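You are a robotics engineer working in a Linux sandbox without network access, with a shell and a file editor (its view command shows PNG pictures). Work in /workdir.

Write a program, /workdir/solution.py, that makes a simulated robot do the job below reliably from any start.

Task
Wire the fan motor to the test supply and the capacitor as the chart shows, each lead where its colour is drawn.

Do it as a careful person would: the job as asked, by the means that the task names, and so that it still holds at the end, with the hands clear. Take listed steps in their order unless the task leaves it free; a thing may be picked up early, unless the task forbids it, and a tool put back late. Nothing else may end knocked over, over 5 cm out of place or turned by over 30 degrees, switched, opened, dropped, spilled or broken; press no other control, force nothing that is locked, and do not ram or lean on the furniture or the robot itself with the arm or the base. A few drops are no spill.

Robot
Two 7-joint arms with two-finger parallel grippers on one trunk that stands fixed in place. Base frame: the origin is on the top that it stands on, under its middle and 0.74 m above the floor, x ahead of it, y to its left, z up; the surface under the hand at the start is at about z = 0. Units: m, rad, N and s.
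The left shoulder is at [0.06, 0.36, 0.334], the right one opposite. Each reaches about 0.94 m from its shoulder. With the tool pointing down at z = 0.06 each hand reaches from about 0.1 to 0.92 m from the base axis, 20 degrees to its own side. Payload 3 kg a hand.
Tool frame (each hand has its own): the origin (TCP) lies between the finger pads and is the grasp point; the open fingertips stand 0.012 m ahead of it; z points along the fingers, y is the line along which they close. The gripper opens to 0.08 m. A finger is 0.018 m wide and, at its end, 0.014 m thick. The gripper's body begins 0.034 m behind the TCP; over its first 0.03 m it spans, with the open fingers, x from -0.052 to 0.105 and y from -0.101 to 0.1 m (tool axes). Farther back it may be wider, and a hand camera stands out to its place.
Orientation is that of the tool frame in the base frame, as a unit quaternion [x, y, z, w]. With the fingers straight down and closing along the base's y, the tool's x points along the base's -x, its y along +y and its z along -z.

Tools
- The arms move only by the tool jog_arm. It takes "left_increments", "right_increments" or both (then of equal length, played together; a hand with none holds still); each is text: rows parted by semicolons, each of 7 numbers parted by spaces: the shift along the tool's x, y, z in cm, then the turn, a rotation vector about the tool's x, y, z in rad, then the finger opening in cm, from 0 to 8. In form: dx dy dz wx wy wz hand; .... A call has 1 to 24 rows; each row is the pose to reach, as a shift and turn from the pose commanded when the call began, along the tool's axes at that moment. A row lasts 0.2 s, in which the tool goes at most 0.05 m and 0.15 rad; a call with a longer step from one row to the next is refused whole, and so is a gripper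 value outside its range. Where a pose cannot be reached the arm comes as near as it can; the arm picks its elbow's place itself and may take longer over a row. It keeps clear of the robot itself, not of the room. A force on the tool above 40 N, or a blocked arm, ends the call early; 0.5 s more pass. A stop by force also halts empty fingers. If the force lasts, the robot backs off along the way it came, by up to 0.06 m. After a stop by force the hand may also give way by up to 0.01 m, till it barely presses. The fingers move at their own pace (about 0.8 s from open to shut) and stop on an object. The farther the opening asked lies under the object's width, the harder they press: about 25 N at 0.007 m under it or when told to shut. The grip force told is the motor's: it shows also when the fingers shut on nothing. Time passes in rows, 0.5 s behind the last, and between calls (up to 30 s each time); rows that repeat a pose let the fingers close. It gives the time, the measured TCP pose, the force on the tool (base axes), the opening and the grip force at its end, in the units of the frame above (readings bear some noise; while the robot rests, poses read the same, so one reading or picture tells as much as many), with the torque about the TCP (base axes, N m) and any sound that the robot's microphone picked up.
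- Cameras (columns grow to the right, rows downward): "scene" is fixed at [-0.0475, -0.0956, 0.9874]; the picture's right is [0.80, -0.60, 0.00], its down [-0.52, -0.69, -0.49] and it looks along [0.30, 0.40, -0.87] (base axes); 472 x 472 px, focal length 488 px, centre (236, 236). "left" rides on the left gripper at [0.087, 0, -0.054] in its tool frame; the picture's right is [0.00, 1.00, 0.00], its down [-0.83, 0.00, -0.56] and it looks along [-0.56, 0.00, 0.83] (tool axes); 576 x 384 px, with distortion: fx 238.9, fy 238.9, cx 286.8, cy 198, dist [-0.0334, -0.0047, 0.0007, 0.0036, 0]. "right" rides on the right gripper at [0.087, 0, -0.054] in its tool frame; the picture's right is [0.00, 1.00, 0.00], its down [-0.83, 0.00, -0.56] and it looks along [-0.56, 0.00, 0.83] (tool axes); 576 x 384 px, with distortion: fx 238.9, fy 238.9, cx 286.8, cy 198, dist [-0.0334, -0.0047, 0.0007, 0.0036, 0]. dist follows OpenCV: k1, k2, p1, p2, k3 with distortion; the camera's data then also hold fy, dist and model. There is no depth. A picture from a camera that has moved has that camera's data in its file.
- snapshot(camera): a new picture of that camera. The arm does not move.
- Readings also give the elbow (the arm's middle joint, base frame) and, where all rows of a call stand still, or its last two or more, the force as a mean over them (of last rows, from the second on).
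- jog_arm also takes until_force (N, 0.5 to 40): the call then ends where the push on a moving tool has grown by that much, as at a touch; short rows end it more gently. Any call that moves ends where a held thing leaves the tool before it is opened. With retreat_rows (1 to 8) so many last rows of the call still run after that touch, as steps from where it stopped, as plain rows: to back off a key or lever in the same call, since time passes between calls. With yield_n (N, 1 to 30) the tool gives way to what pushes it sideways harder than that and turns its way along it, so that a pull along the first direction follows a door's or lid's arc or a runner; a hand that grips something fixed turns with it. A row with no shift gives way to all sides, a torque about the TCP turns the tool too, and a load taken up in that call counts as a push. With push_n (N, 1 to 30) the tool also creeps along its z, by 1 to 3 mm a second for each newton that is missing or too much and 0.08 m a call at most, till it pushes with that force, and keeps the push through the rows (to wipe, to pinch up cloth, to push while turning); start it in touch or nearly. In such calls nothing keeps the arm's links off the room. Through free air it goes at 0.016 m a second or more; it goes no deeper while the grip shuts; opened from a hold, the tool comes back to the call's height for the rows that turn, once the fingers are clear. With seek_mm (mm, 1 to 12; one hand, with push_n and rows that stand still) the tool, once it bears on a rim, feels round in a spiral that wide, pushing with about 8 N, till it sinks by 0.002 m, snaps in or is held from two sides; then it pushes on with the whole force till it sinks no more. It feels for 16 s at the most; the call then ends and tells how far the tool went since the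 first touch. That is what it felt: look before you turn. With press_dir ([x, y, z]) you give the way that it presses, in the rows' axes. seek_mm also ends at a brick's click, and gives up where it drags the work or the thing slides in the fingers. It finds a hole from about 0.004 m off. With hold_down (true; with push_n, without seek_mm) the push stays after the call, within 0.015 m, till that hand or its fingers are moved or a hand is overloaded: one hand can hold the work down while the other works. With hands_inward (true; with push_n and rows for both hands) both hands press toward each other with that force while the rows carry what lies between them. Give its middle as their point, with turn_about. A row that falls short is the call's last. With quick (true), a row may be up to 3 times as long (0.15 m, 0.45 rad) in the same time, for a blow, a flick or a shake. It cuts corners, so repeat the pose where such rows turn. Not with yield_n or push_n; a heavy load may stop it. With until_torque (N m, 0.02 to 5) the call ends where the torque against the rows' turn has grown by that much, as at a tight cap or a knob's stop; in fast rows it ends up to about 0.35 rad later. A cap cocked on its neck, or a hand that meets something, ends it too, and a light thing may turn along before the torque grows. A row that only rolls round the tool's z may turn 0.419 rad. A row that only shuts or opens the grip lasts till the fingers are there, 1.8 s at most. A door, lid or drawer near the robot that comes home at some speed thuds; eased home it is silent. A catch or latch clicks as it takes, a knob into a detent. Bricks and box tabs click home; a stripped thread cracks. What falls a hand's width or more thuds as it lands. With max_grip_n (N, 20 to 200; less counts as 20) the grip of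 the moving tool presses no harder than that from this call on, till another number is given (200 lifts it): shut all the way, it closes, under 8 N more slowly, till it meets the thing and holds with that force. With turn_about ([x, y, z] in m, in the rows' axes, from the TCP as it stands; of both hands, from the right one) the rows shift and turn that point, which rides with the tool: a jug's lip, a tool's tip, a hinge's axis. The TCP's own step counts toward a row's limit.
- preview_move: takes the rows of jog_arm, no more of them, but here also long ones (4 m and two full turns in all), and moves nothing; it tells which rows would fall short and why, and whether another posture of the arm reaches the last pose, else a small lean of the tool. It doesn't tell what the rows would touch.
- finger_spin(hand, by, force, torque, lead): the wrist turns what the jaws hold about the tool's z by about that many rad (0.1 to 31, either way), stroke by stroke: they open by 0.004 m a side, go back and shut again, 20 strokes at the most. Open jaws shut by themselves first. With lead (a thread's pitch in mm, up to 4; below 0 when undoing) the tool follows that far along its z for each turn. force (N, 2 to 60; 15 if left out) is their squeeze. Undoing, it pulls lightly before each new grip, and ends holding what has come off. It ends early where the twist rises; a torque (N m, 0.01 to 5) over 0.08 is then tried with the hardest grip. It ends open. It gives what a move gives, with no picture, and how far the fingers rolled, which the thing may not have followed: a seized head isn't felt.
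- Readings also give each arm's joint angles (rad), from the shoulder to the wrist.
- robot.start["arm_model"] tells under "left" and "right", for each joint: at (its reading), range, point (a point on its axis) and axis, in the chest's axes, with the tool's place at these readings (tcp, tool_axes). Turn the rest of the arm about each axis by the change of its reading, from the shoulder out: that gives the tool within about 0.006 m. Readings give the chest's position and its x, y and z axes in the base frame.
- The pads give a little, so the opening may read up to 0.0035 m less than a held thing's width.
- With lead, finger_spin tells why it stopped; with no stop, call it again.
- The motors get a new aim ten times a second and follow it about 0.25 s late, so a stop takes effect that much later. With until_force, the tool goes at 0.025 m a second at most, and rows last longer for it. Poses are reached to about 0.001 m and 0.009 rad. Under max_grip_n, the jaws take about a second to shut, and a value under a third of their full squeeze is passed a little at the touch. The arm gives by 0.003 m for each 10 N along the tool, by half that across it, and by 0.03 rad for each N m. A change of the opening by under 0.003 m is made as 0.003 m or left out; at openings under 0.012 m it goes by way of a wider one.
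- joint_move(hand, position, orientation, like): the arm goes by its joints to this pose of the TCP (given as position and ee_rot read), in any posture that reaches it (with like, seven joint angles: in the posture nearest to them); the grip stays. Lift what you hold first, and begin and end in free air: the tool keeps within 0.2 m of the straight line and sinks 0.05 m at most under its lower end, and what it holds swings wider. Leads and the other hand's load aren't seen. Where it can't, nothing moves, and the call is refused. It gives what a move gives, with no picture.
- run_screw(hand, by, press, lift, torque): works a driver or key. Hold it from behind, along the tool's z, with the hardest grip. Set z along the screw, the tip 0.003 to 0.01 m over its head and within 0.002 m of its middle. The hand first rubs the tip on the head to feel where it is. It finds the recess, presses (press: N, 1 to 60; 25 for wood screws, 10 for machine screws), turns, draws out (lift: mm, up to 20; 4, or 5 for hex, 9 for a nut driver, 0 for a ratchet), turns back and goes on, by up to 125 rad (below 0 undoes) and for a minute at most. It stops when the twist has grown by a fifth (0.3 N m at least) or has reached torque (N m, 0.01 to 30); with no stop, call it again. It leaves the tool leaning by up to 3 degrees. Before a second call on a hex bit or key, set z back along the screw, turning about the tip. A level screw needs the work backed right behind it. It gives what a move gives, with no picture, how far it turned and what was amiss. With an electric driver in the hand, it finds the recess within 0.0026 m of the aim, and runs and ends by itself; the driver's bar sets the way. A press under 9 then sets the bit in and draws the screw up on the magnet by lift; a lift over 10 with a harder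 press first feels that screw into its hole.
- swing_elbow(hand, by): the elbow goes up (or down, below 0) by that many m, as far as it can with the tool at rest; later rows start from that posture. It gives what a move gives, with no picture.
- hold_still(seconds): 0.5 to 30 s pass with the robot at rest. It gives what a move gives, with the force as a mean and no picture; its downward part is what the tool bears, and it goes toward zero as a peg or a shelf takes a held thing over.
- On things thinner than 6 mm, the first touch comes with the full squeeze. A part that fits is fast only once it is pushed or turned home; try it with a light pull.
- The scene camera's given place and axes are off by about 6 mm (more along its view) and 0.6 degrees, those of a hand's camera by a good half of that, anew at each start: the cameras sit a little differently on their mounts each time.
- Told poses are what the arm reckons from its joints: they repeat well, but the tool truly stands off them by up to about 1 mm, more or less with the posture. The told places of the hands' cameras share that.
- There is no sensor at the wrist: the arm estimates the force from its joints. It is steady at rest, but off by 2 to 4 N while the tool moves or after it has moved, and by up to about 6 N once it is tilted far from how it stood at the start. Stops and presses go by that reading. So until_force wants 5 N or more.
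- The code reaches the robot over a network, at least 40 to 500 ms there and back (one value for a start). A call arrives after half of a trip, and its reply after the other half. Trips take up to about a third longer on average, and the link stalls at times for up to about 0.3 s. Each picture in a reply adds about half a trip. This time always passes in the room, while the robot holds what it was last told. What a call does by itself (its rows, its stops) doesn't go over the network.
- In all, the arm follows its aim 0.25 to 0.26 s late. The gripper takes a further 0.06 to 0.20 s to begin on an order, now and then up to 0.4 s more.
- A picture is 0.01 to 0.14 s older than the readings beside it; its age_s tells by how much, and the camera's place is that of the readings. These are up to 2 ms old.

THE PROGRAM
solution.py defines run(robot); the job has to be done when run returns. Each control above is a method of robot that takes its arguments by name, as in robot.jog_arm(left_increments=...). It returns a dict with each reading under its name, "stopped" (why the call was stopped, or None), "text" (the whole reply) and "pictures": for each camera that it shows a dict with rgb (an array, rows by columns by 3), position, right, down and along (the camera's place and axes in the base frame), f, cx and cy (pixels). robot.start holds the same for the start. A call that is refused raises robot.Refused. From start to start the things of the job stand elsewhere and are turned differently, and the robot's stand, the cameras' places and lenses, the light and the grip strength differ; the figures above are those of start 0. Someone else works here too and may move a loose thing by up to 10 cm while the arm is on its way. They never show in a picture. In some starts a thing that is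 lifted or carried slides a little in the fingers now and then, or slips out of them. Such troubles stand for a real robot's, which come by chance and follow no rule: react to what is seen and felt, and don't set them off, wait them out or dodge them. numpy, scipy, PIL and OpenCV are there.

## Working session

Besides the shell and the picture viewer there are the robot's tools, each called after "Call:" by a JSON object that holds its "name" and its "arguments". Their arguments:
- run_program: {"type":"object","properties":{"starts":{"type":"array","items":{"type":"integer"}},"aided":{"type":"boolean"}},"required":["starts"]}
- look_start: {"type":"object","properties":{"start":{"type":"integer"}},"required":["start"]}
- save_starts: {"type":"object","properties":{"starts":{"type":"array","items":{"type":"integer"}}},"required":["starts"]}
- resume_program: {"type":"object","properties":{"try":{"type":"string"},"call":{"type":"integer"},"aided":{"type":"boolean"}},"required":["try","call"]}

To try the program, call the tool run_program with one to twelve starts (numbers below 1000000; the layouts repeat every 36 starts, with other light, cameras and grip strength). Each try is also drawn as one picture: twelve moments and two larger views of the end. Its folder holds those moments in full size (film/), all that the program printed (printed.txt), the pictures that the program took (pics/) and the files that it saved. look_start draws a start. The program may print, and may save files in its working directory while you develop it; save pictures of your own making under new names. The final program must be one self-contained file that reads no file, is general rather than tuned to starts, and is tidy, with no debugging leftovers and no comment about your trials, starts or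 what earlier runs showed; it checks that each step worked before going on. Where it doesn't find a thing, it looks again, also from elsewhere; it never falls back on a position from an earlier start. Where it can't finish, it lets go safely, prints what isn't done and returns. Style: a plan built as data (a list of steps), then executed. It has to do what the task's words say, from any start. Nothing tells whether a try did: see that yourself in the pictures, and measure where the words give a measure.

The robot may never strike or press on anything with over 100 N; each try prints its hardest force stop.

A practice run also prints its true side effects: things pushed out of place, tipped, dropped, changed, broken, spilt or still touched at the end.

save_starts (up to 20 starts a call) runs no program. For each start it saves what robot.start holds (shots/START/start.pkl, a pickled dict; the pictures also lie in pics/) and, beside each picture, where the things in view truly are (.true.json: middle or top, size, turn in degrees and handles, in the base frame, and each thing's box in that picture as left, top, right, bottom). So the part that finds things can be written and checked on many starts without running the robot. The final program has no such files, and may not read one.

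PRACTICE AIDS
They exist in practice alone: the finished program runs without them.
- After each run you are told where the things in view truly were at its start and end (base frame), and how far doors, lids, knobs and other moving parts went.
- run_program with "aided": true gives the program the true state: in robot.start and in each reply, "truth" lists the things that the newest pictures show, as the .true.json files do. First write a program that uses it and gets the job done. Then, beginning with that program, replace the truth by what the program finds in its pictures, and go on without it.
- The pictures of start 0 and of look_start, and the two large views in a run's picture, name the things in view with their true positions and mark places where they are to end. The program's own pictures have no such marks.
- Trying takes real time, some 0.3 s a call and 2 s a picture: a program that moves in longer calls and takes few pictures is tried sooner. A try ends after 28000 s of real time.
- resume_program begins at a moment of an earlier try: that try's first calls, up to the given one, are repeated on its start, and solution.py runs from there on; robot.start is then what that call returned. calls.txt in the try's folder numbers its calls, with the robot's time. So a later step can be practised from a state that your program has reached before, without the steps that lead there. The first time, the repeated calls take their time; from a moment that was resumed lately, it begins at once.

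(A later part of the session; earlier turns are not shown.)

```bash
cd /workdir; cat src/vision.py src/leads.py src/panels.py
```

```text
# ---------------------------------------------------------------- pictures

class View:
    """A hand camera's picture; mount corrects the camera's told place and axes."""

    def __init__(self, picture, mount=np.zeros(6)):
        self.rgb = np.asarray(picture["rgb"], np.float32)
        self.told_axes = Rotation.from_matrix(np.array([picture[k] for k in ("right", "down", "along")]).T).as_matrix()
        self.told_position = np.array(picture["position"], float)
        self.focal = np.array([picture["f"], picture.get("fy", picture["f"])])
        self.centre = np.array([picture["cx"], picture["cy"]]) - 0.5
        self.lens = np.array(picture.get("dist", np.zeros(5)), float)
        self.correct(mount)

    def correct(self, mount):
        self.position = self.told_position + self.told_axes @ mount[:3]
        self.axes = self.told_axes @ Rotation.from_rotvec(mount[3:]).as_matrix()

    def bend(self, xy):
        k1, k2, p1, p2, k3 = self.lens
        x, y = xy[..., 0], xy[..., 1]
        r2 = np.minimum(x * x + y * y, 3.0)
        k = 1 + r2 * (k1 + r2 * (k2 + r2 * k3))
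        return np.stack([x * k + 2 * p1 * x * y + p2 * (r2 + 2 * x * x),
                         y * k + 2 * p2 * x * y + p1 * (r2 + 2 * y * y)], -1)

    def project(self, points):
        local = (points - self.position) @ self.axes
        return self.bend(local[..., :2] / np.maximum(local[..., 2:], 1e-4)) * self.focal + self.centre

    def rays(self, pixels):
        bent = (np.asarray(pixels, float) - self.centre) / self.focal
        xy = bent.copy()
        for _ in range(10):
            xy += bent - self.bend(xy)
        return np.concatenate([xy, np.ones_like(xy[..., :1])], -1) @ self.axes.T

    def on_plane(self, pixels, point, normal):
        rays = self.rays(pixels)
        return self.position + rays * ((point - self.position) @ normal / (rays @ normal))[..., None]

    def sample(self, image, points, outside=np.nan):
        """The image's values where the points show in it."""
        pixels = np.clip(self.project(points), -10, 5000).astype(np.float32)
        flat = pixels.reshape(-1, 2)
        flat = np.resize(flat, (len(flat) // 1000 + 1, 1000, 2))
        values = cv2.remap(image, flat, None, cv2.INTER_LINEAR, borderValue=(outside,) * 3)
        count = pixels.size // 2
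        return values.reshape((-1,) + image.shape[2:])[:count].reshape(pixels.shape[:-1] + image.shape[2:])


# ---------------------------------------------------------------- sockets

RING = 0.0097
SOCKET_HEIGHT = 0.042


def circle(radius, count, normal=EX):
    angle = np.arange(count) * 2 * PI / count
    return radius * (np.cos(angle)[:, None] * np.cross(EZ, normal) + np.sin(angle)[:, None] * EZ)


def whiteness(view):
    return np.log(view.rgb[..., 0] + view.rgb[..., 1] + 12)


def fit_ring(view, guess, normal=EX, reach=0.003):
    """The middle and radius of a socket's pale ring in the plane through the guess, and how much of it shows."""
    image = whiteness(view)
    spokes = circle(1.0, 48, normal)
    middle, radius = guess.copy(), RING
    for span in (reach, 0.0015):
        radii = radius + np.arange(-span - 0.001, span + 0.001, 0.0001)
        values = np.nan_to_num(view.sample(image, middle + spokes[:, None] * radii[:, None]), nan=9.0)
        slope = -ndimage.gaussian_filter1d(np.exp(values), 4, axis=1, order=1)[:, 10:-10]
        peak = slope.argmax(1) + 10
        rows = np.arange(len(spokes))
        clear = (values[rows, peak - 10] - values[rows, peak + 9] > 0.25) & (values.max(1) < 8)
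        if clear.sum() < 12:
            return None
        design, found = np.c_[spokes[clear] @ np.cross(EZ, normal), spokes[clear, 2], np.ones(clear.sum())], radii[peak][clear]
        weight = np.ones(len(found))
        for scale in (0.001, 0.0007, 0.0005, 0.0003, 0.0003, 0.0003):
            fit = np.linalg.lstsq(design * weight[:, None], found * weight, rcond=None)[0]
            weight = 1 / (1 + ((design @ fit - found) / scale) ** 2)
        middle, radius = middle + fit[0] * np.cross(EZ, normal) + fit[1] * EZ, fit[2]
    return middle, radius, (np.abs(design @ fit - found) < 0.0005).sum() / len(spokes)


def find_rings(view, low, high):
    """Pale rings with a dark hole on upright faces that look toward the robot, between two corners."""
    image = whiteness(view)
    x, y = np.meshgrid(np.arange(low[0], high[0], 0.001), np.arange(low[1], high[1], 0.001), indexing="ij")
    spots = np.stack([x, y, np.full_like(x, SOCKET_HEIGHT)], -1)
    pale = np.sort(view.sample(image, spots[:, :, None] + circle(0.65 * RING, 12)), -1)[..., 1]
    around = np.sort(view.sample(image, spots[:, :, None] + circle(1.3 * RING, 12)), -1)[..., -3]
    score = np.nan_to_num(np.minimum(pale - around, 1.5 * (pale - view.sample(image, spots))))
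    score[-unit(view.position - spots)[..., 0] < 0.3] = 0
    rings = []
    for spot in spots[(score == ndimage.maximum_filter(score, 15)) & (score > 0.2)]:
        ring = fit_ring(view, spot)
        if ring and ring[2] > 0.6 and abs(ring[1] / RING - 1) < 0.2 and all(norm(ring[0] - r[0]) > 0.01 for r in rings):
            rings.append(ring)
    return rings


# ---------------------------------------------------------------- leads

COLOURS = ("red", "black", "yellow", "blue")
PIN, BODY, BOOT, HALF, CABLE = 0.018, 0.028, 0.014, 0.0065, 0.003
BENCH = np.array([[-0.1, -0.16], [0.62, 1.0]])

# The outline of a plug's body, pin along x: points (x, y), their outward normals and their weights.
OUTLINE = np.array([(-x, s * HALF, 0, s, 1) for x in np.linspace(0.003, BODY - 0.003, 6) for s in (-1, 1)]
                   + [(0, y, 1, 0, 1.5) for y in (-0.004, 0, 0.004)]
                   + [(-BODY, y, -1, 0, 1) for y in (-0.006, 0.006)])


def ramp(value, low, high):
    return np.clip((value - low) / (high - low), 0, 1)


def on_bench(points):
    return ((points[..., :2] > BENCH[0]) & (points[..., :2] < BENCH[1])).all(-1)


def tints(view):
    """Log brightness, redness and blueness of each pixel."""
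    rgb = cv2.GaussianBlur(view.rgb, (0, 0), 0.6) + 4
    return np.log(np.stack([rgb.sum(-1), rgb[..., 0] / rgb[..., 1], rgb[..., 2] / rgb[..., 1]], -1))


def colour_maps(view):
    """How much each pixel looks like each lead, judged against the bench's wood; "light" is its brightness."""
    tint = tints(view)
    pixels = np.stack(np.meshgrid(np.arange(0, tint.shape[1], 6), np.arange(0, tint.shape[0], 6)), -1)
    sparse = tint[::6, ::6]
    wood = (on_bench(view.on_plane(pixels, np.zeros(3), EZ)) & (view.rays(pixels)[..., 2] < -0.3)
            & (np.abs(sparse[..., 1] - sparse[..., 2] - 0.55) < 0.3))
    light, red, blue = np.moveaxis(tint - np.median(sparse[wood] if wood.any() else sparse[0], 0), -1, 0)
    cold = blue - red
    maps = {"red": ramp(red + np.minimum(blue, 0), 0.2, 0.7),
            "yellow": ramp((-blue - np.maximum(red, 0)) + 0.8 * ramp(light, 0.3, 0.7) * ramp(-blue - red, -0.05, 0.15), 0.25, 0.9),
            "blue": ramp(cold, 0.6, 1.2),
            "black": ramp(cold, 0.08, 0.36) * ramp(cold, 0.95, 0.7) * ramp(light, 0.6, 0.2),
            "light": light}
    return {name: image.astype(np.float32) for name, image in maps.items()}


def place(spots, points):
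    """Points given in a plug's frame, for plugs that lie at spots (x, y, yaw)."""
    cos, sin = np.cos(spots[..., 2:]), np.sin(spots[..., 2:])
    x, y = spots[..., :1] + cos * points[:, 0] - sin * points[:, 1], spots[..., 1:2] + sin * points[:, 0] + cos * points[:, 1]
    return np.stack([x, y, np.full_like(x, HALF)], -1)


def outline_match(view, image, spots, blur):
    """For plugs at the spots: how well a colour ends at each point of their outlines."""
    edge = place(spots, OUTLINE)
    normal = place(spots, OUTLINE[:, :2] + OUTLINE[:, 2:4]) - edge
    edge[..., 2] -= HALF * np.sign(np.einsum("...i,...i", normal, view.position - edge))
    return sum(view.sample(image, edge - normal * d, 0.0) - view.sample(image, edge + normal * d, 1.0)
               for d in (blur, 2 * blur)) / 2


def pin_match(view, light, image, spots):
    """How much a bright pin, not a coloured cable, stands out before plugs at the spots."""
    points = place(spots, grid((0.006, 0.009, 0.012, 0.015), (-0.0045, -0.0012, 0, 0.0012, 0.0045)))
    bright, coloured = (view.sample(values, points, 0.0).reshape(spots.shape[:-1] + (4, 5)) for values in (light, image))
    shine = np.tanh(2 * (bright[..., 1:4].mean(-1) - (bright[..., 0] + bright[..., 4]) / 2).clip(0))
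    return (shine - 1.5 * ramp(coloured.mean(-1), 0.25, 0.55)).mean(-1)


def fit_plug(view, maps, colour, middle, yaws=np.arange(48) * PI / 24, reach=0.002):
    """The spot of the plug whose body lies about the middle, and how sure that is."""
    blur = max(0.001, 0.9 * norm(view.position - np.r_[middle, 0]) / view.focal[0])
    boot = np.array([(-BODY - 0.004, 0), (-BODY - 0.008, 0), (-BODY - 0.012, 0)])

    def matches(spots, blur):
        return (outline_match(view, maps[colour], spots, blur), pin_match(view, maps["light"], maps[colour], spots),
                view.sample(maps[colour], place(spots, boot), 0.0).mean(-1))

    def best(spots, blur):
        outline, pin, tail = matches(spots, blur)
        return spots[(np.average(outline, 1, OUTLINE[:, 4]) + 0.3 * pin + 0.3 * tail).argmax()]

    x, y, yaw = grid(np.arange(-0.009, 0.01, 0.003) + BODY / 2, np.arange(-reach, reach + 0.001, 0.002), yaws).T
    spot = best(np.c_[middle + x[:, None] * np.c_[np.cos(yaw), np.sin(yaw)] + y[:, None] * np.c_[-np.sin(yaw), np.cos(yaw)], yaw],
                max(blur, 0.0015))
    for size in (1, 0.5, 0.5, 0.25, 0.12):
        spot = best(spot + grid(*[np.arange(-2, 3)] * 3) * [0.0012, 0.0012, 0.06] * size, blur)
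    outline, pin, tail = matches(spot, blur)
    sides = min(outline[OUTLINE[:, 3] == side].mean() for side in (-1, 1))
    return spot, 0.5 * sides + 0.25 * (outline[OUTLINE[:, 2] == 1].mean() + pin + tail) - 0.1


def find_plugs(view, maps, colour, hidden, least=0.5):
    """The spots (x, y, yaw) of the plugs of a colour that lie on the bench, surest first."""
    x, y = np.meshgrid(np.arange(*BENCH[:, 0], 0.002), np.arange(*BENCH[:, 1], 0.002), indexing="ij")
    points = np.stack([x, y, np.full_like(x, HALF)], -1)
    image = (view.sample(maps[colour], points, 0.0) * (unit(view.position - points)[..., 2] > 0.58)).astype(np.float32)
    thick = cv2.GaussianBlur(image, (0, 0), 2) - 0.7 * cv2.GaussianBlur(image, (0, 0), 7)
    peaks = np.argwhere((thick == ndimage.maximum_filter(thick, 9)) & (thick > 0.15))
    peaks = sorted(peaks[~hidden(points[peaks[:, 0], peaks[:, 1]])], key=lambda peak: -thick[tuple(peak)])
    plugs = []
    for spot, sure in sorted((fit_plug(view, maps, colour, points[i, j, :2]) for i, j in peaks[:12]), key=lambda fit: -fit[1]):
        if sure > least and all(norm(middle_of(spot) - middle_of(known)) > 0.012 for known, _ in plugs):
            plugs.append((spot, sure))
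    return plugs


def middle_of(spot):
    return place(spot, np.array([(-BODY / 2, 0)]))[0]


def cable_match(view, image, spots):
    """How well a cable shows at the spots (x, y, yaw), running along their yaw."""
    points = place(spots, grid((-0.004, 0, 0.004), (-0.006, 0, 0.006))) - (HALF - CABLE) * EZ
    values = view.sample(image, points, 0.0).reshape(spots.shape[:-1] + (3, 3))
    return (values[..., 1] - (values[..., 0] + values[..., 2]) / 2).mean(-1)


def trace_cable(view, image, spot):
    """Spots a centimetre apart along the cable that leaves a plug's boot, as far as it shows; they point to the plug."""
    trails = np.r_[place(spot, np.array([(-BODY - BOOT, 0)]))[0, :2], spot[2]][None, None]
    scores, bends = np.zeros((1, 1)), np.linspace(-0.45, 0.45, 13)
    for _ in range(28):
        last = np.repeat(trails[:, -1], len(bends), 0)
        bend = np.tile(bends, len(trails))
        way = last[:, 2] + bend / 2
        steps = last + np.c_[-0.01 * np.cos(way), -0.01 * np.sin(way), bend]
        total = np.repeat(scores[:, -1], len(bends)) + cable_match(view, image, steps) - 0.09 - 0.6 * bend ** 2
        order = np.argsort(-total)
        kept = order[np.sort(np.unique(np.round(steps[order] / [0.0012, 0.0012, 0.1]), axis=0, return_index=True)[1])[:60]]
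        trails = np.concatenate([trails[kept // len(bends)], steps[kept, None]], 1)
        scores = np.c_[scores[kept // len(bends)], total[kept]]
    best, end = np.unravel_index(scores.argmax(), scores.shape)
    return trails[best, 1:end + 1]


def fit_cable(view, image, spot):
    """The spot on a cable that is nearest to the given one, and how sure that is."""
    side, bend = grid(np.arange(-0.02, 0.021, 0.001), np.arange(-0.5, 0.51, 0.05)).T
    spots = spot + np.c_[-side * np.sin(spot[2]), side * np.cos(spot[2]), bend]
    along = np.c_[np.cos(spots[:, 2]), np.sin(spots[:, 2]), 0 * side]
    match = np.mean([cable_match(view, image, spots + along * step) for step in (-0.012, 0, 0.012)], 0)
    best = (match - 8 * np.abs(side) - 0.1 * np.abs(bend)).argmax()
    return spots[best], 1.5 * match[best]


# ---------------------------------------------------------------- the three panels

# The sockets from left to right, as the chart draws them too: name, panel and offset from the panel's middle.
SUPPLY, MOTOR, CAPACITOR = range(3)
SOCKETS = (("LIVE", SUPPLY, 0.02), ("NEUTRAL", SUPPLY, -0.02),
           ("COMMON", MOTOR, 0.06), ("MAIN", MOTOR, 0.02), ("LINK", MOTOR, -0.02), ("START", MOTOR, -0.06),
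           ("FEED", CAPACITOR, 0.02), ("OUT", CAPACITOR, -0.02))
NAMES = [name for name, _, _ in SOCKETS]
PANEL, ALONG = (np.array([socket[k] for socket in SOCKETS]) for k in (1, 2))
PANEL_OF = {name: panel for name, panel, _ in SOCKETS}
PANEL_GAPS = np.array([0.155, 0.0, -0.265])
PAD_CORNER = np.array([0.009, 0.0087, -0.0058])


def socket_places(panels):
    """The mouths of the sockets, from the (x, y) of the panels' faces."""
    return np.c_[panels[PANEL, 0], panels[PANEL, 1] + ALONG, np.full(len(PANEL), SOCKET_HEIGHT)]


def match_panels(rings):
    """Rough places of the panels that explain most rings, and how many sockets were seen."""
    pattern = socket_places(np.c_[np.zeros(3), PANEL_GAPS])[:, :2]
    shifts = (rings[:, None, :2] - pattern).reshape(-1, 2)
    near = norm(shifts[:, None, None] + pattern[:, None] - rings[:, :2]) < 0.015
    best = (near.any(2).sum(1) + 0.01 * near.sum((1, 2))).argmax()
    sockets, seen = np.nonzero(near[best])
    return (rings[seen, :2] - pattern[sockets]).mean(0) + np.c_[np.zeros(3), PANEL_GAPS], len(set(sockets))


def sight_sockets(view, panels):
    """The sockets whose rings show clearly near their expected places, as (number, pixel)."""
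    sightings = []
    for number, mouth in enumerate(socket_places(panels)):
        if unit(mouth - view.position)[0] > 0.3 and norm(mouth - view.position) < 0.45:
            ring = fit_ring(view, mouth, reach=0.004)
            ring = ring and fit_ring(view, ring[0])
            if ring and ring[2] > 0.75 and abs(ring[1] / RING - 1) < 0.15:
                sightings.append((number, view.project(ring[0])))
    return sightings


def sight_pads(view, position, axes, opening):
    """The corners where the dark pads meet the white fingers, as (point, pixel)."""
    image, sightings = whiteness(view), []
    for side in (-1, 1):
        corner = (PAD_CORNER + EY * opening / 2) * [1, side, 1]
        edges = np.r_[np.linspace(0.002, 0.015, 8)[:, None] * EZ, np.linspace(0.002, 0.012, 8)[:, None] * -EX]
        spot, across = corner, EY * side * 0.0007
        for step in (0.0005, 0.0001):
            spots = spot + grid(np.arange(-26, 27), np.arange(-26, 27), [0]) * step
            points = spots[:, None] + edges
            rise = (view.sample(image, position + (points + across) @ axes.T, 0.0)
                    - view.sample(image, position + (points - across) @ axes.T, 9.0))
            score = np.sqrt(np.maximum(rise, 0)).reshape(-1, 2, 8).mean(2).prod(1)
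            spot = spots[score.argmax()]
        if score.max() > 0.3:
            sightings.append((position + axes @ corner, view.project(position + axes @ spot)))
    return sightings


def adjust(sightings, panels):
    """The panels' places and the cameras' mounts that best explain sightings (hand, view, socket or point, pixel)."""
    def misses(values):
        mounts, places = dict(zip(HANDS, values[:12].reshape(2, 6))), values[12:].reshape(3, 2)
        mouths, out = socket_places(places), []
        for hand, view, seen, pixel in sightings:
            view.correct(mounts[hand])
            point = seen if np.ndim(seen) else mouths[seen]
            out.append((view.project(point) - pixel) / (0.1 + 0.06 / norm(point - view.position)))
        return np.concatenate(out + [values[:12] / np.tile([0.0035] * 3 + [0.006] * 3, 2),
                                     (places - panels).ravel() / 0.03])

    values = least_squares(misses, np.r_[np.zeros(12), panels.ravel()], loss="soft_l1", x_scale=0.003).x
    return values[12:].reshape(3, 2), dict(zip(HANDS, values[:12].reshape(2, 6)))


def easel_frame(panels):
    """The middle of the chart's lower edge, and its axes: x up the sheet, y to the left."""
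    return np.r_[panels[MOTOR] + [0.151, -0.05], 0.14], turn(1, -np.radians(68))


def furniture(panels):
    """The fixed things round the panels, as obstacles."""
    supply, motor, capacitor = np.c_[panels, np.zeros(3)]
    return [Box((0, -0.055, 0), (0.078, 0.055, 0.126), supply), Box((0, -0.055, 0), (0.14, 0.055, 0.004), supply),
            Box((0, -0.085, 0), (0.028, 0.085, 0.086), motor), Box((0, -0.085, 0), (0.14, 0.085, 0.004), motor),
            Box((0.04, -0.025, 0.04), (0.13, 0.064, 0.13), motor, round_about=1),
            Box((0.05, -0.025, 0), (0.12, 0.064, 0.06), motor), Box((0.08, -0.08, 0.08), (0.09, 0, 0.09), motor),
            Box((0, -0.049, 0), (0.028, 0.049, 0.086), capacitor), Box((0, -0.049, 0), (0.14, 0.049, 0.004), capacitor),
            Box((0.026, -0.026, 0), (0.078, 0.026, 0.135), capacitor, round_about=2),
            Box((0, -0.22, -0.02), (0.3, 0.22, 0), *easel_frame(panels)),
            Box((0.18, -0.225, 0), (0.33, -0.195, 0.15), motor), Box((0.18, 0.115, 0), (0.33, 0.145, 0.15), motor),
            Box((-2, 0.53, 0), (2, 1, 2), motor), Box((-0.09, -1.3, 0), (0.6, -0.62, 0.15), motor),
            Box((0.14, -1.3, 0), (0.6, -0.59, 0.27), motor)]


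def read_chart(view, panels):
    """The colour that the chart draws at each socket, or None if its row of dots is not all seen."""
    origin, axes = easel_frame(panels)
    up, left = np.meshgrid(np.arange(0.01, 0.28, 0.001), np.arange(0.21, -0.21, -0.001), indexing="ij")
    tint = view.sample(tints(view), origin + np.stack([up, left, 0 * up], -1) @ axes.T)
    light, red, blue = np.moveaxis(np.nan_to_num(tint - np.nanmedian(tint, (0, 1))), -1, 0)
    inks = {"red": red > 0.55, "yellow": (blue < -0.55) & (red < 0.45), "blue": blue - red > 0.6,
            "black": (light < -0.65) & (np.abs(red) < 0.25) & (np.abs(blue) < 0.25)}
    dots = []
    for colour, ink in inks.items():
        depth = ndimage.distance_transform_edt(ink)
        labels, count = ndimage.label(depth > 4.5)
        dots += [(*ndimage.center_of_mass(labels == i), colour) for i in range(1, count + 1) if depth[labels == i].max() < 11]
    for level, _, _ in dots:
        row = [colour for height, _, colour in sorted(dots, key=lambda dot: dot[1]) if abs(height - level) < 7]
        if sorted(row) == sorted(COLOURS * 2):
            return dict(zip(NAMES, row))
    return None
```

```bash
cd /workdir; cat src/bench.py
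```

```text
# ---------------------------------------------------------------- looking round

CAMERA = np.array([0.087, 0, -0.054])
CAMERA_DROP = np.radians(56)  # how far the camera looks down when the fingers point straight down
# Where the panels and the chart may stand, until they are found.
PANEL_AREA = [Box((0.2, 0.12, 0), (0.45, 0.76, 0.135)),
              Box((0, 0.17, -0.07), (0.3, 0.71, 0), (0.36, 0, 0.14), turn(1, -np.radians(68))),
              Box((-2, 0.98, 0), (2, 2, 2)), Box((0.15, -0.9, 0), (0.9, -0.08, 0.15)), Box((0.35, -0.9, 0), (0.9, -0.05, 0.27))]
# Places from which to look for the sockets, and where to aim.
SOCKET_VIEWS = (((0.05, 0.68, 0.18), (0.25, 0.58, 0.04)), ((0.06, 0.6, 0.15), (0.25, 0.53, 0.04)),
                ((0.11, 0.13, 0.2), (0.25, 0.25, 0.04)), ((0.08, 0.16, 0.16), (0.25, 0.27, 0.04)),
                ((0.02, 0.72, 0.14), (0.25, 0.64, 0.04)), ((0.1, 0.08, 0.15), (0.25, 0.22, 0.04)),
                ((0.03, 0.57, 0.2), (0.25, 0.5, 0.04)))
SPOTS = grid(np.arange(-0.08, 0.6, 0.025), np.arange(-0.14, 1.0, 0.025), [HALF])
TETHER = 0.31  # how far apart the boots of a lead's plugs may be taken

# A loose plug: its spot (x, y, yaw), spots along its cable, and how often a lead had been taken when it was seen.
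Plug = namedtuple("Plug", "colour spot cable seen")


def camera_pose(eye, yaw, drop, roll=0.0):
    """The tool's pose that puts its camera at the eye, looking along yaw and down by drop."""
    axes = turn(2, yaw) @ turn(1, drop) @ turn(0, roll) @ turn(1, -CAMERA_DROP) @ DOWN
    return eye - axes @ CAMERA, axes


def poses_to_see(eye, target):
    """Tool poses that show the target from about the eye, the truest first."""
    outward = np.sign(eye[1] - 0.36)
    poses = []
    for shift in ((0, 0, 0), (0, 0, 0.02), (0, 0.02 * outward, 0), (0, 0.03 * outward, 0.03), (-0.03, 0.03 * outward, 0.05)):
        place_of_eye = np.add(eye, shift)
        x, y, z = unit(target - place_of_eye)
        poses += [camera_pose(place_of_eye, np.arctan2(y, x), np.arcsin(-z) + tip, roll)
                  for tip in (0, 0.2, -0.2) for roll in (0, 0.3, -0.3)]
    return poses


def in_sight(pose, points):
    """How well a hand's camera shows points on the bench, from 0 to 1, if nothing stands between."""
    eye = pose[0] + pose[1] @ CAMERA
    ahead, side, up = ((points - eye) @ pose[1] @ DOWN @ turn(1, CAMERA_DROP)).T
    framed = (np.abs(side) < 1.05 * ahead) & (up > -0.68 * ahead) & (up < 0.25 * ahead)
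    return framed * ramp(norm(points - eye), 0.5, 0.2) * ramp(unit(eye - points)[:, 2], 0.55, 0.9)


def lying(spot):
    """The frame of a plug on the bench: at the front of its body, x along the pin."""
    return np.r_[spot[:2], HALF], turn(2, spot[2])


class Bench:
    """What is known of the bench, and the ways to find out more."""

    def __init__(self, body):
        self.body = body
        self.mounts = {hand: np.zeros(6) for hand in HANDS}
        self.views = [(hand, View(body.state["pictures"][hand])) for hand in HANDS]
        self.sightings = []
        self.panels = None
        self.chart = None
        self.loose = []
        self.taken = 0
        self.moved = {}
        self.seated = set()
        self.outlooks = []
        body.furniture = PANEL_AREA

    def mouth(self, socket):
        return socket_places(self.panels)[NAMES.index(socket)]

    def partner(self, socket):
        """The socket at the other end of the same lead."""
        return next(name for name in NAMES if name != socket and self.chart[name] == self.chart[socket])

    def anchor(self, colour):
        """The boot of the plug of this colour that is already seated, if there is one."""
        return next((self.mouth(s) - (BODY + BOOT) * EX for s in self.seated if self.chart[s] == colour), None)

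    def plugs(self, colour):
        return [plug for plug in self.loose if plug.colour == colour]

    def due(self, colour):
        """How many plugs of a colour must still lie loose."""
        return 2 - sum(self.chart[socket] == colour for socket in self.seated)

    def leads_the_way(self, plug):
        """Whether this is the plug for the motor: the one from which its lead curled to the left before it was moved."""
        mates = [mate.spot for mate in self.plugs(plug.colour) if mate is not plug]
        if plug.colour not in self.moved:
            return (np.reshape(mates or plug.cable, (-1, 3)) - plug.spot).sum(0) @ heading(plug.spot[2] + PI / 2) > 0
        spot, leading = self.moved[plug.colour]
        return leading == (norm((plug.spot - spot)[:2]) < min([norm((mate - spot)[:2]) for mate in mates] or [0.08]))

    def set_clutter(self, target=None):
        """Counts all plugs but the target as obstacles."""
        self.body.clutter = (
            [Box((-BODY - BOOT - 0.01, -0.008, -0.012), (0, 0.008, 0.008), self.mouth(socket)) for socket in self.seated]
            + [Box((-BODY - BOOT / 2, -HALF, -HALF), (0, HALF, HALF), *lying(plug.spot)) for plug in self.loose if plug is not target])

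    def picture(self, hand):
        return View(self.body.robot.snapshot(camera=hand)["pictures"][hand], self.mounts[hand])

    def look(self, hand, poses):
        """A picture from the first of the poses that the hand can get to, or None."""
        body = self.body
        body.park(other(hand))
        own, room = body.tool_clearance(poses, body.width(hand))
        choices = (body.postures(hand, poses[i]) for i in np.flatnonzero((own > 0.014) & (room > 0.012))[:40])
        for q in islice(filter(len, choices), 4):
            try:
                body.go(hand, q[(body.effort(hand, q) + body.strain(hand, q)).argmin()])
                return self.picture(hand)
            except Trouble as why:
                print(why)
        return None

    def survey(self):
        """Finds the sockets, and with their help how the cameras sit on the hands."""
        body, rings, pads = self.body, np.zeros((0, 3)), []
        for hand in HANDS:
            body.grip(hand, 0.03)
        body.park("right")
        pads += self.pads("right", self.picture("right"))
        for count, (eye, target) in enumerate(SOCKET_VIEWS, 1):
            view = self.look("left", poses_to_see(eye, target))
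            if view is None:
                continue
            self.views.append(("left", view))
            pads += self.pads("left", view)
            rings = np.vstack([rings] + [ring[0] for ring in find_rings(view, (0.15, 0.08), (0.36, 0.8))])
            if count < 4 or len(rings) < 4:
                continue
            panels = match_panels(rings)[0]
            for _ in range(3):
                sockets = [(hand, view, *seen) for hand, view in self.views[2:] for seen in sight_sockets(view, panels)]
                panels, mounts = adjust(sockets + pads, panels)
            if np.bincount([PANEL[seen[2]] for seen in sockets], minlength=3).min() >= 3:
                self.panels, self.mounts, body.furniture = panels, mounts, furniture(panels)
                for hand, view in self.views:
                    view.correct(mounts[hand])
                return
        raise Trouble("the sockets were not found")

    def pads(self, hand, view):
        return [(hand, view, *seen) for seen in sight_pads(view, *self.body.pose(hand), self.body.width(hand))]

    def read_chart(self):
        origin, axes = easel_frame(self.panels)
        dots = origin + 0.18 * axes[:, 0]
        for shift in ((-0.24, 0, 0.08), (-0.2, -0.05, 0.14), (-0.2, 0.05, 0.14), (-0.26, -0.08, 0.0)):
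            view = self.look("left", poses_to_see(dots + shift, dots + 0.04 * EZ))
            self.chart = view and read_chart(view, self.panels)
            if self.chart:
                return
        raise Trouble("the chart could not be read")

    def hidden(self, hand, view, points):
        """Which points lie behind furniture, seated plugs or the robot."""
        body = self.body
        balls = np.vstack([body.arms[hand].balls(body.joints(hand), body.width(hand))[0], body.resting[other(hand)]])
        radii = np.tile(RADII + 0.003 * FINGER, 2)
        keep = norm(balls - view.position) > radii + 0.025
        offsets, rays = balls[keep] - view.position, unit(points - view.position)
        along = np.clip(rays @ offsets.T, 0, norm(points - view.position)[:, None])
        behind = (norm(offsets - along[..., None] * rays[:, None]) < radii[keep]).any(1)
        seated = [Box((-BODY - BOOT, -HALF, -HALF), (0, HALF, HALF), self.mouth(socket)) for socket in self.seated]
        return behind | np.any([box.hides(view.position, points) for box in body.furniture + POLE_BASE + [POLE] + seated], 0)

    def note(self, hand, view, least=0.6):
        """Takes note of the loose plugs in a picture; tells how well it shows each spot of the bench."""
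        def hidden(points):
            return self.hidden(hand, view, points) | (norm(points - view.position) > 0.5)

        def shown(points):
            return in_sight(self.body.pose(hand), points) * ~hidden(points)

        maps, loose = colour_maps(view), []
        for colour in filter(self.due, COLOURS):
            known = self.plugs(colour)
            for spot, _ in find_plugs(view, maps, colour, hidden, least)[:self.due(colour)]:
                cable = trace_cable(view, maps[colour], spot)
                for same in [plug for plug in known if norm(middle_of(plug.spot) - middle_of(spot)) < 0.02]:
                    known = [plug for plug in known if plug is not same]
                    if same.seen == self.taken and len(same.cable) > len(cable) + 2:
                        cable = same.cable
                loose.append(Plug(colour, spot, cable, self.taken))
            known = [plug for plug in known if shown(middle_of(plug.spot)[None])[0] < 0.2]
            loose += known[:self.due(colour) - sum(plug.colour == colour for plug in loose)]
        self.loose = loose
        self.set_clutter()
        return shown(SPOTS)

    def inspect(self):
        """Looks at the sockets again; one that shows no plug of its colour is no longer counted as wired."""
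        matches = {}
        for eye, target in SOCKET_VIEWS:
            near = [socket for socket in self.seated if norm(self.mouth(socket) - target) < 0.2 and matches.get(socket, 0) < 0.4]
            view = near and self.look("left", poses_to_see(eye, target))
            for socket in near if view else ():
                points = self.mouth(socket) + grid(np.linspace(-0.024, -0.006, 4), (-0.003, 0.003), [HALF + 0.001])
                values = view.sample(colour_maps(view)[self.chart[socket]], points - 0.001 * EZ)[~self.hidden("left", view, points)]
                if len(values) > 4 and np.isfinite(values).all():
                    matches[socket] = max(matches.get(socket, 0), values.mean())
        print("DBG inspect", {k: round(float(v), 2) for k, v in matches.items()})
        self.seated -= {socket for socket, match in matches.items() if match < 0.15}

    def list_outlooks(self):
        """Poses from which the left hand can look down on the bench, with what each of them shows."""
        foot = self.body.arms["left"].shoulder * [1, 1, 0]
        screens = self.body.furniture + POLE_BASE + [POLE, Box((-0.07, -0.07, 0), (0.07, 0.07, 0.4), foot)]
        for eye in grid(np.arange(0.02, 0.5, 0.09), np.arange(0, 0.95, 0.09), (0.2, 0.3)):
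            clear = ~np.any([box.hides(eye, SPOTS) for box in screens], 0)
            poses = [camera_pose(eye, yaw, drop) for yaw in np.arange(8) * PI / 4 for drop in (1.15, 1.55)]
            own, room = self.body.tool_clearance(poses, 0.03)
            self.outlooks += [(pose, in_sight(pose, SPOTS) * clear) for pose, free in zip(poses, (own > 0.03) & (room > 0.02)) if free]

    def search(self, colour):
        """The loose plugs of a colour as they lie now. Looks where they most likely are, from a new place each time."""
        def fresh():
            return [plug for plug in self.plugs(colour) if plug.seen == self.taken]

        if not self.outlooks:
            self.list_outlooks()
        anchor = self.anchor(colour)
        ends = [self.mouth(socket) * [1, 1.5, 1] - 0.22 * EY for socket in NAMES
                if self.chart[socket] == colour and PANEL_OF[socket] != MOTOR]
        hints = np.array([plug.spot[:2] for plug in self.plugs(colour)] + [end[:2] for end in ends])
        weight = 0.03 + np.exp(-gaps(SPOTS[:, :2], hints) ** 2 / 0.02).sum(1)
        if anchor is not None:
            weight *= norm(SPOTS - anchor) < TETHER + 0.1
        outlooks = self.outlooks
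        for count in range(10):
            if len(fresh()) >= (self.due(colour) if count < 2 else 1):
                break
            outlooks = sorted(outlooks, key=lambda outlook: -outlook[1] @ weight)
            view = self.look("left", [pose for pose, _ in outlooks])
            if view is None:
                break
            outlooks = [outlook for outlook in outlooks if norm(outlook[0][0] + outlook[0][1] @ CAMERA - view.position) > 0.04]
            weight = weight * (1 - 0.9 * ramp(self.note("left", view, 0.6 if count < 3 else 0.48), 0, 0.4))
        if not fresh():
            raise Trouble(f"no loose {colour} plug was found")
        return fresh()
```

```bash
cd /workdir; cat src/plan.py
```

```text
# ---------------------------------------------------------------- planning

# A way to hold a lead: with the camera over the cable (flip 0) or over the pin (flip 1), the fingers leaning toward the
# pin by pitch, so far back from the plug's front, their tips reaching so far below its axis. A hold on the cable has a
# site: its spot (x, y, yaw) in the plug's frame.
Hold = namedtuple("Hold", "flip pitch back dip site", defaults=[None])
# A way to take or set a plug: the tool's poses on the way in, the fingers' opening, postures for the first pose, their
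# costs, and the frames that the plug is to pass before.
Way = namedtuple("Way", "hand hold plug poses opening postures costs via", defaults=[()])
# A way to take a plug, a way to set it, and the postures from above the plug to before its goal.
Route = namedtuple("Route", "take put path cost")

PLUG_HOLDS = [Hold(flip, np.radians(pitch), back, 0.004)
              for flip, pitches in ((0, (0, 5, 10, 18, 25, 31)), (1, (0, 6, 12, 20, 35)))
              for pitch in pitches for back in (0.012, 0.016, 0.02, 0.024)]
MOVE_HOLDS = [Hold(flip, np.radians(pitch), back, 0.004)
              for flip, pitches in ((0, (-40, -20, 0, 20)), (1, (-15, 0, 20, 40))) for pitch in pitches for back in (0.012, 0.022)]
CABLE_HOLDS = [Hold(flip, np.radians(pitch), 0.0, 0.0058) for flip in (0, 1) for pitch in (0, 15, -15)]
SKEWS = (0.0, -0.55, 0.55)
WIDE, OPEN, AJAR = 0.034, 0.026, 0.02
HOVER, LOW, HANGING = 0.06, 0.035, 0.43
# What a plug passes on its way to a socket: x and y from that socket's panel, height, and yaw in degrees.
# A lead's first plug is lifted till the lead hangs free; it comes down to the motor so that the lead is laid out behind it.
FROM_RIGHT = ((-0.045, -0.52, HANGING, 90), (-0.045, -0.45, 0.33, 90), (-0.04, -0.35, 0.19, 75), (-0.025, -0.27, 0.1, 15),
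              (-0.025, -0.19, 0.08, 0))
FROM_LEFT = ((-0.04, 0.37, HANGING, -60), (-0.025, 0.16, 0.11, 0))
# The second plug first feeds the slack in between the capacitor and the motor, where it is off the left arm's foot.
FEEDING = ((-0.12, -0.055, 0.035, 260), (-0.09, 0, 0.06, 270), (-0.05, 0.03, 0.07, 315))
TO_SUPPLY = ((-0.03, 0.09, 0.08, 0),)
# Beside which panel a lead is put aside: where it is lifted to, and where its plug is laid.
ASIDE = {CAPACITOR: ((0.09, -0.25, HANGING, 60), (0.22, -0.11, HALF, 60)), SUPPLY: ((0.09, 0.22, HANGING, -60), (0.23, 0.14, HALF, -60))}
LANES = grid(np.arange(-0.08, 0.6, 0.02), np.arange(-0.14, 1.0, 0.02), [0.0])
STAGES = grid(np.arange(0.02, 0.45, 0.025), np.arange(-0.04, 0.92, 0.025), np.arange(-4, 5) * PI / 6)
STAGE_OUTLINE = np.array([(PIN, 0), (-BODY / 2, 0), (-BODY - BOOT, 0), (-0.08, 0)])


def grasp(frame, hold):
    """The tool's pose that holds a plug."""
    origin, axes = frame
    if hold.site:
        origin, axes = origin + axes @ [*hold.site[:2], 0], axes @ turn(2, hold.site[2])
    rise = 0.012 * np.cos(hold.pitch) + 0.009 * abs(np.sin(hold.pitch)) - hold.dip
    return (origin + axes @ [-hold.back - rise * np.tan(hold.pitch), 0, rise],
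            axes @ turn(1, -hold.pitch) @ DOWN @ turn(2, PI * hold.flip))


def held_frame(pose, hold):
    """The frame of a plug that the tool holds."""
    position, axes = grasp((np.zeros(3), np.eye(3)), hold)
    return pose[0] - pose[1] @ axes.T @ position, pose[1] @ axes.T


def tightness(own, room):
    """A cost for small gaps between the tool and the robot or the room."""
    return 2 * np.exp(-own.clip(0) / 0.008) + 2 * np.exp(-room.clip(0) / 0.004) + BARRED * ((own < 0) | (room < 0.0005))


class Planner:
    """Finds routes for the plugs. It shuns the tool's poses at which something has gone wrong."""

    def __init__(self, body, bench):
        self.body, self.bench = body, bench
        self.failures = []
        self.lanes = None

    def doubt(self, pose):
        return sum(4 * np.exp(-(norm(pose[0] - position) / 0.025) ** 2 - (angle_between(pose[1], axes) / 0.3) ** 2)
                   for position, axes in self.failures)

    def way(self, hand, hold, plug, poses, opening, cost):
        body = self.body
        with body.alone(hand):
            q = body.postures(hand, poses[0])
            if not len(q):
                return []
            paths, lost = body.track(hand, q, [between(a, b, share) for a, b in zip(poses, poses[1:]) for share in (0, 0.5, 1)])
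            costs = body.strain(hand, paths.reshape(-1, 7)).reshape(len(q), -1).max(1) + BARRED * lost
        costs += cost + (hand == "right") + self.doubt(poses[-1])
        return [Way(hand, hold, plug, poses, opening, q[costs < BARRED], costs[costs < BARRED])] if costs.min() < BARRED else []

    def station(self, panel, x, y, z, yaw):
        return np.r_[self.bench.panels[panel] + (x, y), z], turn(2, np.radians(yaw))

    def approach(self, socket):
        """The frames that a plug is to pass on its way to a socket."""
        panel, partner = PANEL_OF[socket], self.bench.partner(socket)
        stations = {SUPPLY: TO_SUPPLY, CAPACITOR: FEEDING, MOTOR: FROM_LEFT if PANEL_OF[partner] == SUPPLY else FROM_RIGHT}[panel]
        if panel == MOTOR and partner in self.bench.seated:
            stations = stations[-1:]
        return [self.station(panel, *station) for station in stations]

    def ways_to_socket(self, socket):
        """The best ways to push a plug into a socket, a few for each kind of hold."""
        self.bench.set_clutter()
        options = [(hold, roll, gap) for hold in PLUG_HOLDS for roll in np.radians(np.arange(-40, 41, 10)) for gap in (0.004, 0.011)]
        paths = []
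        for hold, roll, gap in options:
            home = grasp((self.bench.mouth(socket), turn(0, roll)), hold)
            before = shifted(home, -(PIN + gap) * EX)
            paths.append([shifted(before, 0.035 * EZ), before, home])
        costs = tightness(*self.body.tool_clearance(sum(paths, []), AJAR)).reshape(-1, 3).max(1)
        costs += [0.5 * abs(roll) + 0.8 * (gap < 0.005) + 30 * abs(hold.back - 0.016) for hold, roll, gap in options]
        ways, tried = [], set()
        for i in np.argsort(costs)[:(costs < BARRED).sum()]:
            hold, roll, _ = options[i]
            for hand in HANDS:
                if (hand, hold[:2], roll) not in tried and sum((way.hand, way.hold[:2]) == (hand, hold[:2]) for way in ways) < 2:
                    tried.add((hand, hold[:2], roll))
                    ways += [way._replace(via=self.approach(socket)) for way in self.way(hand, hold, None, paths[i], AJAR, costs[i])]
        return ways

    def snag(self, plug, pose, opening):
        """A cost for cables that lie where the fingers come down."""
        across = pose[1][:2, 1]
        cost = 0
        for lead in self.bench.loose:
            along, aside = np.abs((lead.cable[:, :2] - pose[0][:2]) @ [[-across[1], across[0]], across]).T
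            cost += 3 * ((along < 0.015) & (aside < opening / 2 + 0.016) & (aside >= 0.008 * (lead.colour == plug.colour))).any()
        return cost

    def ways_to_plug(self, plug, grips, skews=(0.0,)):
        """The ways to take a plug off the bench, or to lay it there, with the given pairs of hand and hold.
        Fingers that come down askew turn the plug as they shut."""
        ways = []
        for (hand, hold), skew in product(grips, skews):
            pose = grasp(lying(plug.spot), hold._replace(back=0, site=(-hold.back, 0, skew)) if skew else hold)
            opening = WIDE if skew else OPEN
            starts = (shifted(pose, HOVER * EZ), withdrawn(pose, HOVER))
            own, room = self.body.tool_clearance([between(start, pose, share) for start in starts for share in (0, 0.5, 1)], opening)
            costs = tightness(own, room - 0.002).reshape(2, 3).max(1) + (0, 0.3) + 4 * abs(skew) + self.snag(plug, pose, opening)
            if costs.min() < BARRED:
                ways += self.way(hand, hold, plug, [starts[costs.argmin()], pose], opening, costs.min())
        return ways

    def ways_to_move(self, plug):
        """The ways to take a plug that is only to be laid elsewhere: by its body, or by the cable near it."""
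        self.bench.set_clutter(plug)
        ways = self.ways_to_plug(plug, [(hand, hold) for hand in HANDS for hold in MOVE_HOLDS], SKEWS)
        self.bench.set_clutter()
        sites = 0
        for count, spot in list(enumerate(plug.cable))[1:-1:2]:
            site = (*(spot - plug.spot)[:2] @ turn(2, plug.spot[2])[:2, :2], spot[2] - plug.spot[2])
            found = self.ways_to_plug(plug, [(hand, hold._replace(site=site)) for hand in HANDS for hold in CABLE_HOLDS])
            ways += [way._replace(costs=way.costs + 2.5 + 0.4 * count + 2 * abs(way.hold.pitch)) for way in found]
            sites += bool(found)
            if sites == 3:
                break
        return sorted(ways, key=lambda way: way.costs.min())

    def leeway(self, plug, hold):
        """The gaps that a carried plug must keep: to the room, and the slack in its lead."""
        origin, axes = held_frame((np.zeros(3), np.eye(3)), hold)
        ends = np.array([origin + axes[:, 0] * x for x in (PIN, 0, -BODY - BOOT)])
        anchor = self.bench.anchor(plug.colour)

        def spare(positions, frames):
            points = positions[:, None] + ends @ np.swapaxes(frames, 1, 2)
            slack = TETHER + 0.05 - norm(points[:, 2] - (points[:, 2] if anchor is None else anchor))
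            return np.c_[self.body.room(points), slack]
        return spare

    def lane(self, begin, end):
        """Points on the bench between two places that lead round the panels' front, so that a cable stays free."""
        if self.lanes is None:
            supply, motor, capacitor = np.c_[self.bench.panels, np.zeros(3)]
            blocks = [Box((0, -0.055, -1), (1, 0.055, 1), panel) for panel in (supply, capacitor)]
            blocks += [Box((0, -0.085, -1), (1, 0.1, 1), motor), Box((-1, -0.06, -1), (0.09, 0.06, 1)),
                       Box((-1, -0.09, -1), (0.09, 0.09, 1), self.body.arms["left"].shoulder)]
            toll = 1 + 8 * np.exp(-np.min([block.distance(LANES) for block in blocks], 0) / 0.02)
            lengths = gaps(LANES, LANES)
            self.lanes = lengths * (lengths < 0.046) * (toll + toll[:, None])
        first, last = gaps(np.array([begin, end]), LANES).argmin(1)
        previous, nodes = dijkstra(self.lanes, indices=last, return_predecessors=True)[1], [first]
        while nodes[-1] != last:
            nodes.append(previous[nodes[-1]])
        points = np.vstack([begin, LANES[nodes[1:-1]], end]) * [1, 1, 0]
        points[1:-1] = (points[:-2] + 2 * points[1:-1] + points[2:]) / 4
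        return points

    def carrying(self, begin, via, end, hold):
        """The tool's poses as it carries a plug from one pose to another: along a lane, and on through the given frames."""
        first, second, *rest = [held_frame(begin, hold), *via, held_frame(end, hold)]
        points = self.lane(first[0], second[0])
        lengths = np.r_[0, np.cumsum(norm(np.diff(points, axis=0)) + 1e-6)]
        frames = [first]
        for point, share in zip(points[1:-1], lengths[1:] / lengths[-1]):
            origin, axes = between(first, second, share)
            frames.append((point + max(origin[2], LOW) * EZ, axes))
        frames += [second] + rest
        effort = np.cumsum([0] + [norm(b[0] - a[0]) / 0.03 + angle_between(a[1], b[1]) / 0.2 for a, b in zip(frames, frames[1:])])
        marks = np.interp(np.linspace(0, effort[-1], int(effort[-1]) + 3), effort, np.linspace(0, len(frames) - 1.000001, len(frames)))
        return [grasp(between(*frames[int(mark):int(mark) + 2], mark % 1), hold) for mark in marks]

    def join(self, take, put):
        """The route by a way to take a plug and a way to set it."""
        body, hand = self.body, take.hand
        self.bench.set_clutter(take.plug)
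        carried = self.carrying(between(*take.poses, 0.55), put.via, between(*put.poses[:2], 0.55 if put.plug else 0.2), take.hold)
        poses = take.poses + carried + put.poses[1:] + put.poses[:1]
        free = np.pad(np.ones(len(carried) - 2, bool), (3, len(put.poses) + 1))
        with body.alone(hand):
            path, cost = body.ease(hand, poses, free, self.leeway(take.plug, take.hold))
        path = np.vstack([path[0], path[2:2 + len(carried)]])
        print("DBG   route", take.plug.colour, take.plug.spot.round(3), hand, take.hold.flip, round(np.degrees(take.hold.pitch)), take.hold.back, take.hold.site and np.round(take.hold.site, 2), "cost", round(take.costs.min(), 1), round(put.costs.min(), 1), round(cost, 1), len(path))
        return Route(take, put, path, cost + take.costs.min() + put.costs.min() + 0.1 * body.effort(hand, path[0]))

    def route(self, takes, puts, count=10):
        """The best route by some ways to take a plug and some to set it, or None."""
        pairs = [(take, put) for take in takes for put in puts if take[:2] == put[:2]]
        costs = np.array([(take.costs[:, None] + put.costs + 0.7 * norm(take.postures[:, None] - put.postures)).min()
                          for take, put in pairs])
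        best = None
        for _ in range(min(count, len(pairs))):
            take, put = pairs[costs.argmin()]
            if best and costs.min() > best.cost - 1:
                break
            costs[costs.argmin()] = np.inf
            route = self.join(take, put)
            alike = [way.hand == take.hand and angle_between(way.poses[1][1], take.poses[1][1]) < 0.3 for way, _ in pairs]
            costs += np.multiply(alike, 0.7 if route.cost < BARRED else 2)
            if route.cost < (best.cost if best else BARRED):
                best = route
        return best

    def route_to_socket(self, plug, puts):
        self.bench.set_clutter(plug)
        return self.route(self.ways_to_plug(plug, {put[:2] for put in puts}, SKEWS), puts)

    def stages(self, plug, puts):
        """Open spots to which a plug can be moved and from which it can be taken to its socket, the nearest first."""
        body, bench = self.body, self.bench
        bench.set_clutter(plug)
        facing = np.arctan2(*puts[0].via[0][1][1::-1, 0])
        spots, anchor = STAGES + [0, 0, facing], bench.anchor(plug.colour)
        outline = place(spots, STAGE_OUTLINE)
        strewn = np.vstack([np.zeros((1, 3))] + [np.vstack([lead.cable, middle_of(lead.spot)]) for lead in bench.loose
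                                                 if lead.colour != plug.colour])
        free = np.min([body.room(outline, -1.0).min(1), gaps(outline[..., :2], strewn[:, :2])[:, :3].min((1, 2)),
                       norm(outline - body.arms["left"].shoulder * [1, 1, 0]).min(1) - 0.12, outline[..., 0].min(1) + 0.03], 0)
        shift, spin = norm(spots[:, :2] - plug.spot[:2]), np.abs(STAGES[:, 2] - wrap(plug.spot[2] - facing))
        costs = 12 * shift + (0.8 if anchor is None else 2) * spin + 0.3 * np.abs(STAGES[:, 2]) + 5 * np.exp(-free.clip(0) / 0.025)
        costs += 0.5 * len(self.failures) * body.random.random(len(spots)) + BARRED * ((shift < 0.03) | (spin > 3))
        if anchor is not None:
            costs += BARRED * (np.abs(norm(outline[:, 2] - anchor) - 0.2) > TETHER - 0.2)
        tried, holds = [], {put.hold for put in puts}
        for spot in spots[np.argsort(costs)[:min((costs < BARRED).sum(), 1500)]]:
            if any(norm(spot[:2] - old[:2]) < 0.06 and abs(wrap(spot[2] - old[2])) < 0.6 for old in tried):
                continue
            bench.set_clutter(plug)
            own, room = body.tool_clearance([grasp(lying(spot), hold) for hold in holds], 2 * OPEN)
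            if np.minimum(own - 0.02, room - 0.01).max() > 0:
                tried.append(spot)
                yield plug._replace(spot=spot, cable=plug.cable[:0])

    def route_to_stage(self, plug, puts):
        """A route that lays a plug where it can be taken for one of the ways to its socket."""
        takes = self.ways_to_move(plug)[:14]
        for stage in islice(self.stages(plug, puts), 12 if takes else 0):
            lays = self.ways_to_plug(stage, {take[:2] for take in takes})
            if lays and self.route(self.ways_to_plug(stage, {put[:2] for put in puts}), puts, 2):
                route = self.route(takes, lays, 3)
                if route:
                    return route
        return None

    def route_aside(self, plug, panel):
        """A route that takes a whole lead out of the way."""
        takes = self.ways_to_move(plug)[:20]
        lifted, (x, y, _, yaw) = ASIDE[panel]
        spot = np.r_[self.bench.panels[panel] + (x, y), np.radians(yaw)]
        lays = self.ways_to_plug(plug._replace(spot=spot, cable=plug.cable[:0]), {take[:2] for take in takes})
        return self.route(takes, [lay._replace(via=[self.station(panel, *lifted)]) for lay in lays])
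```

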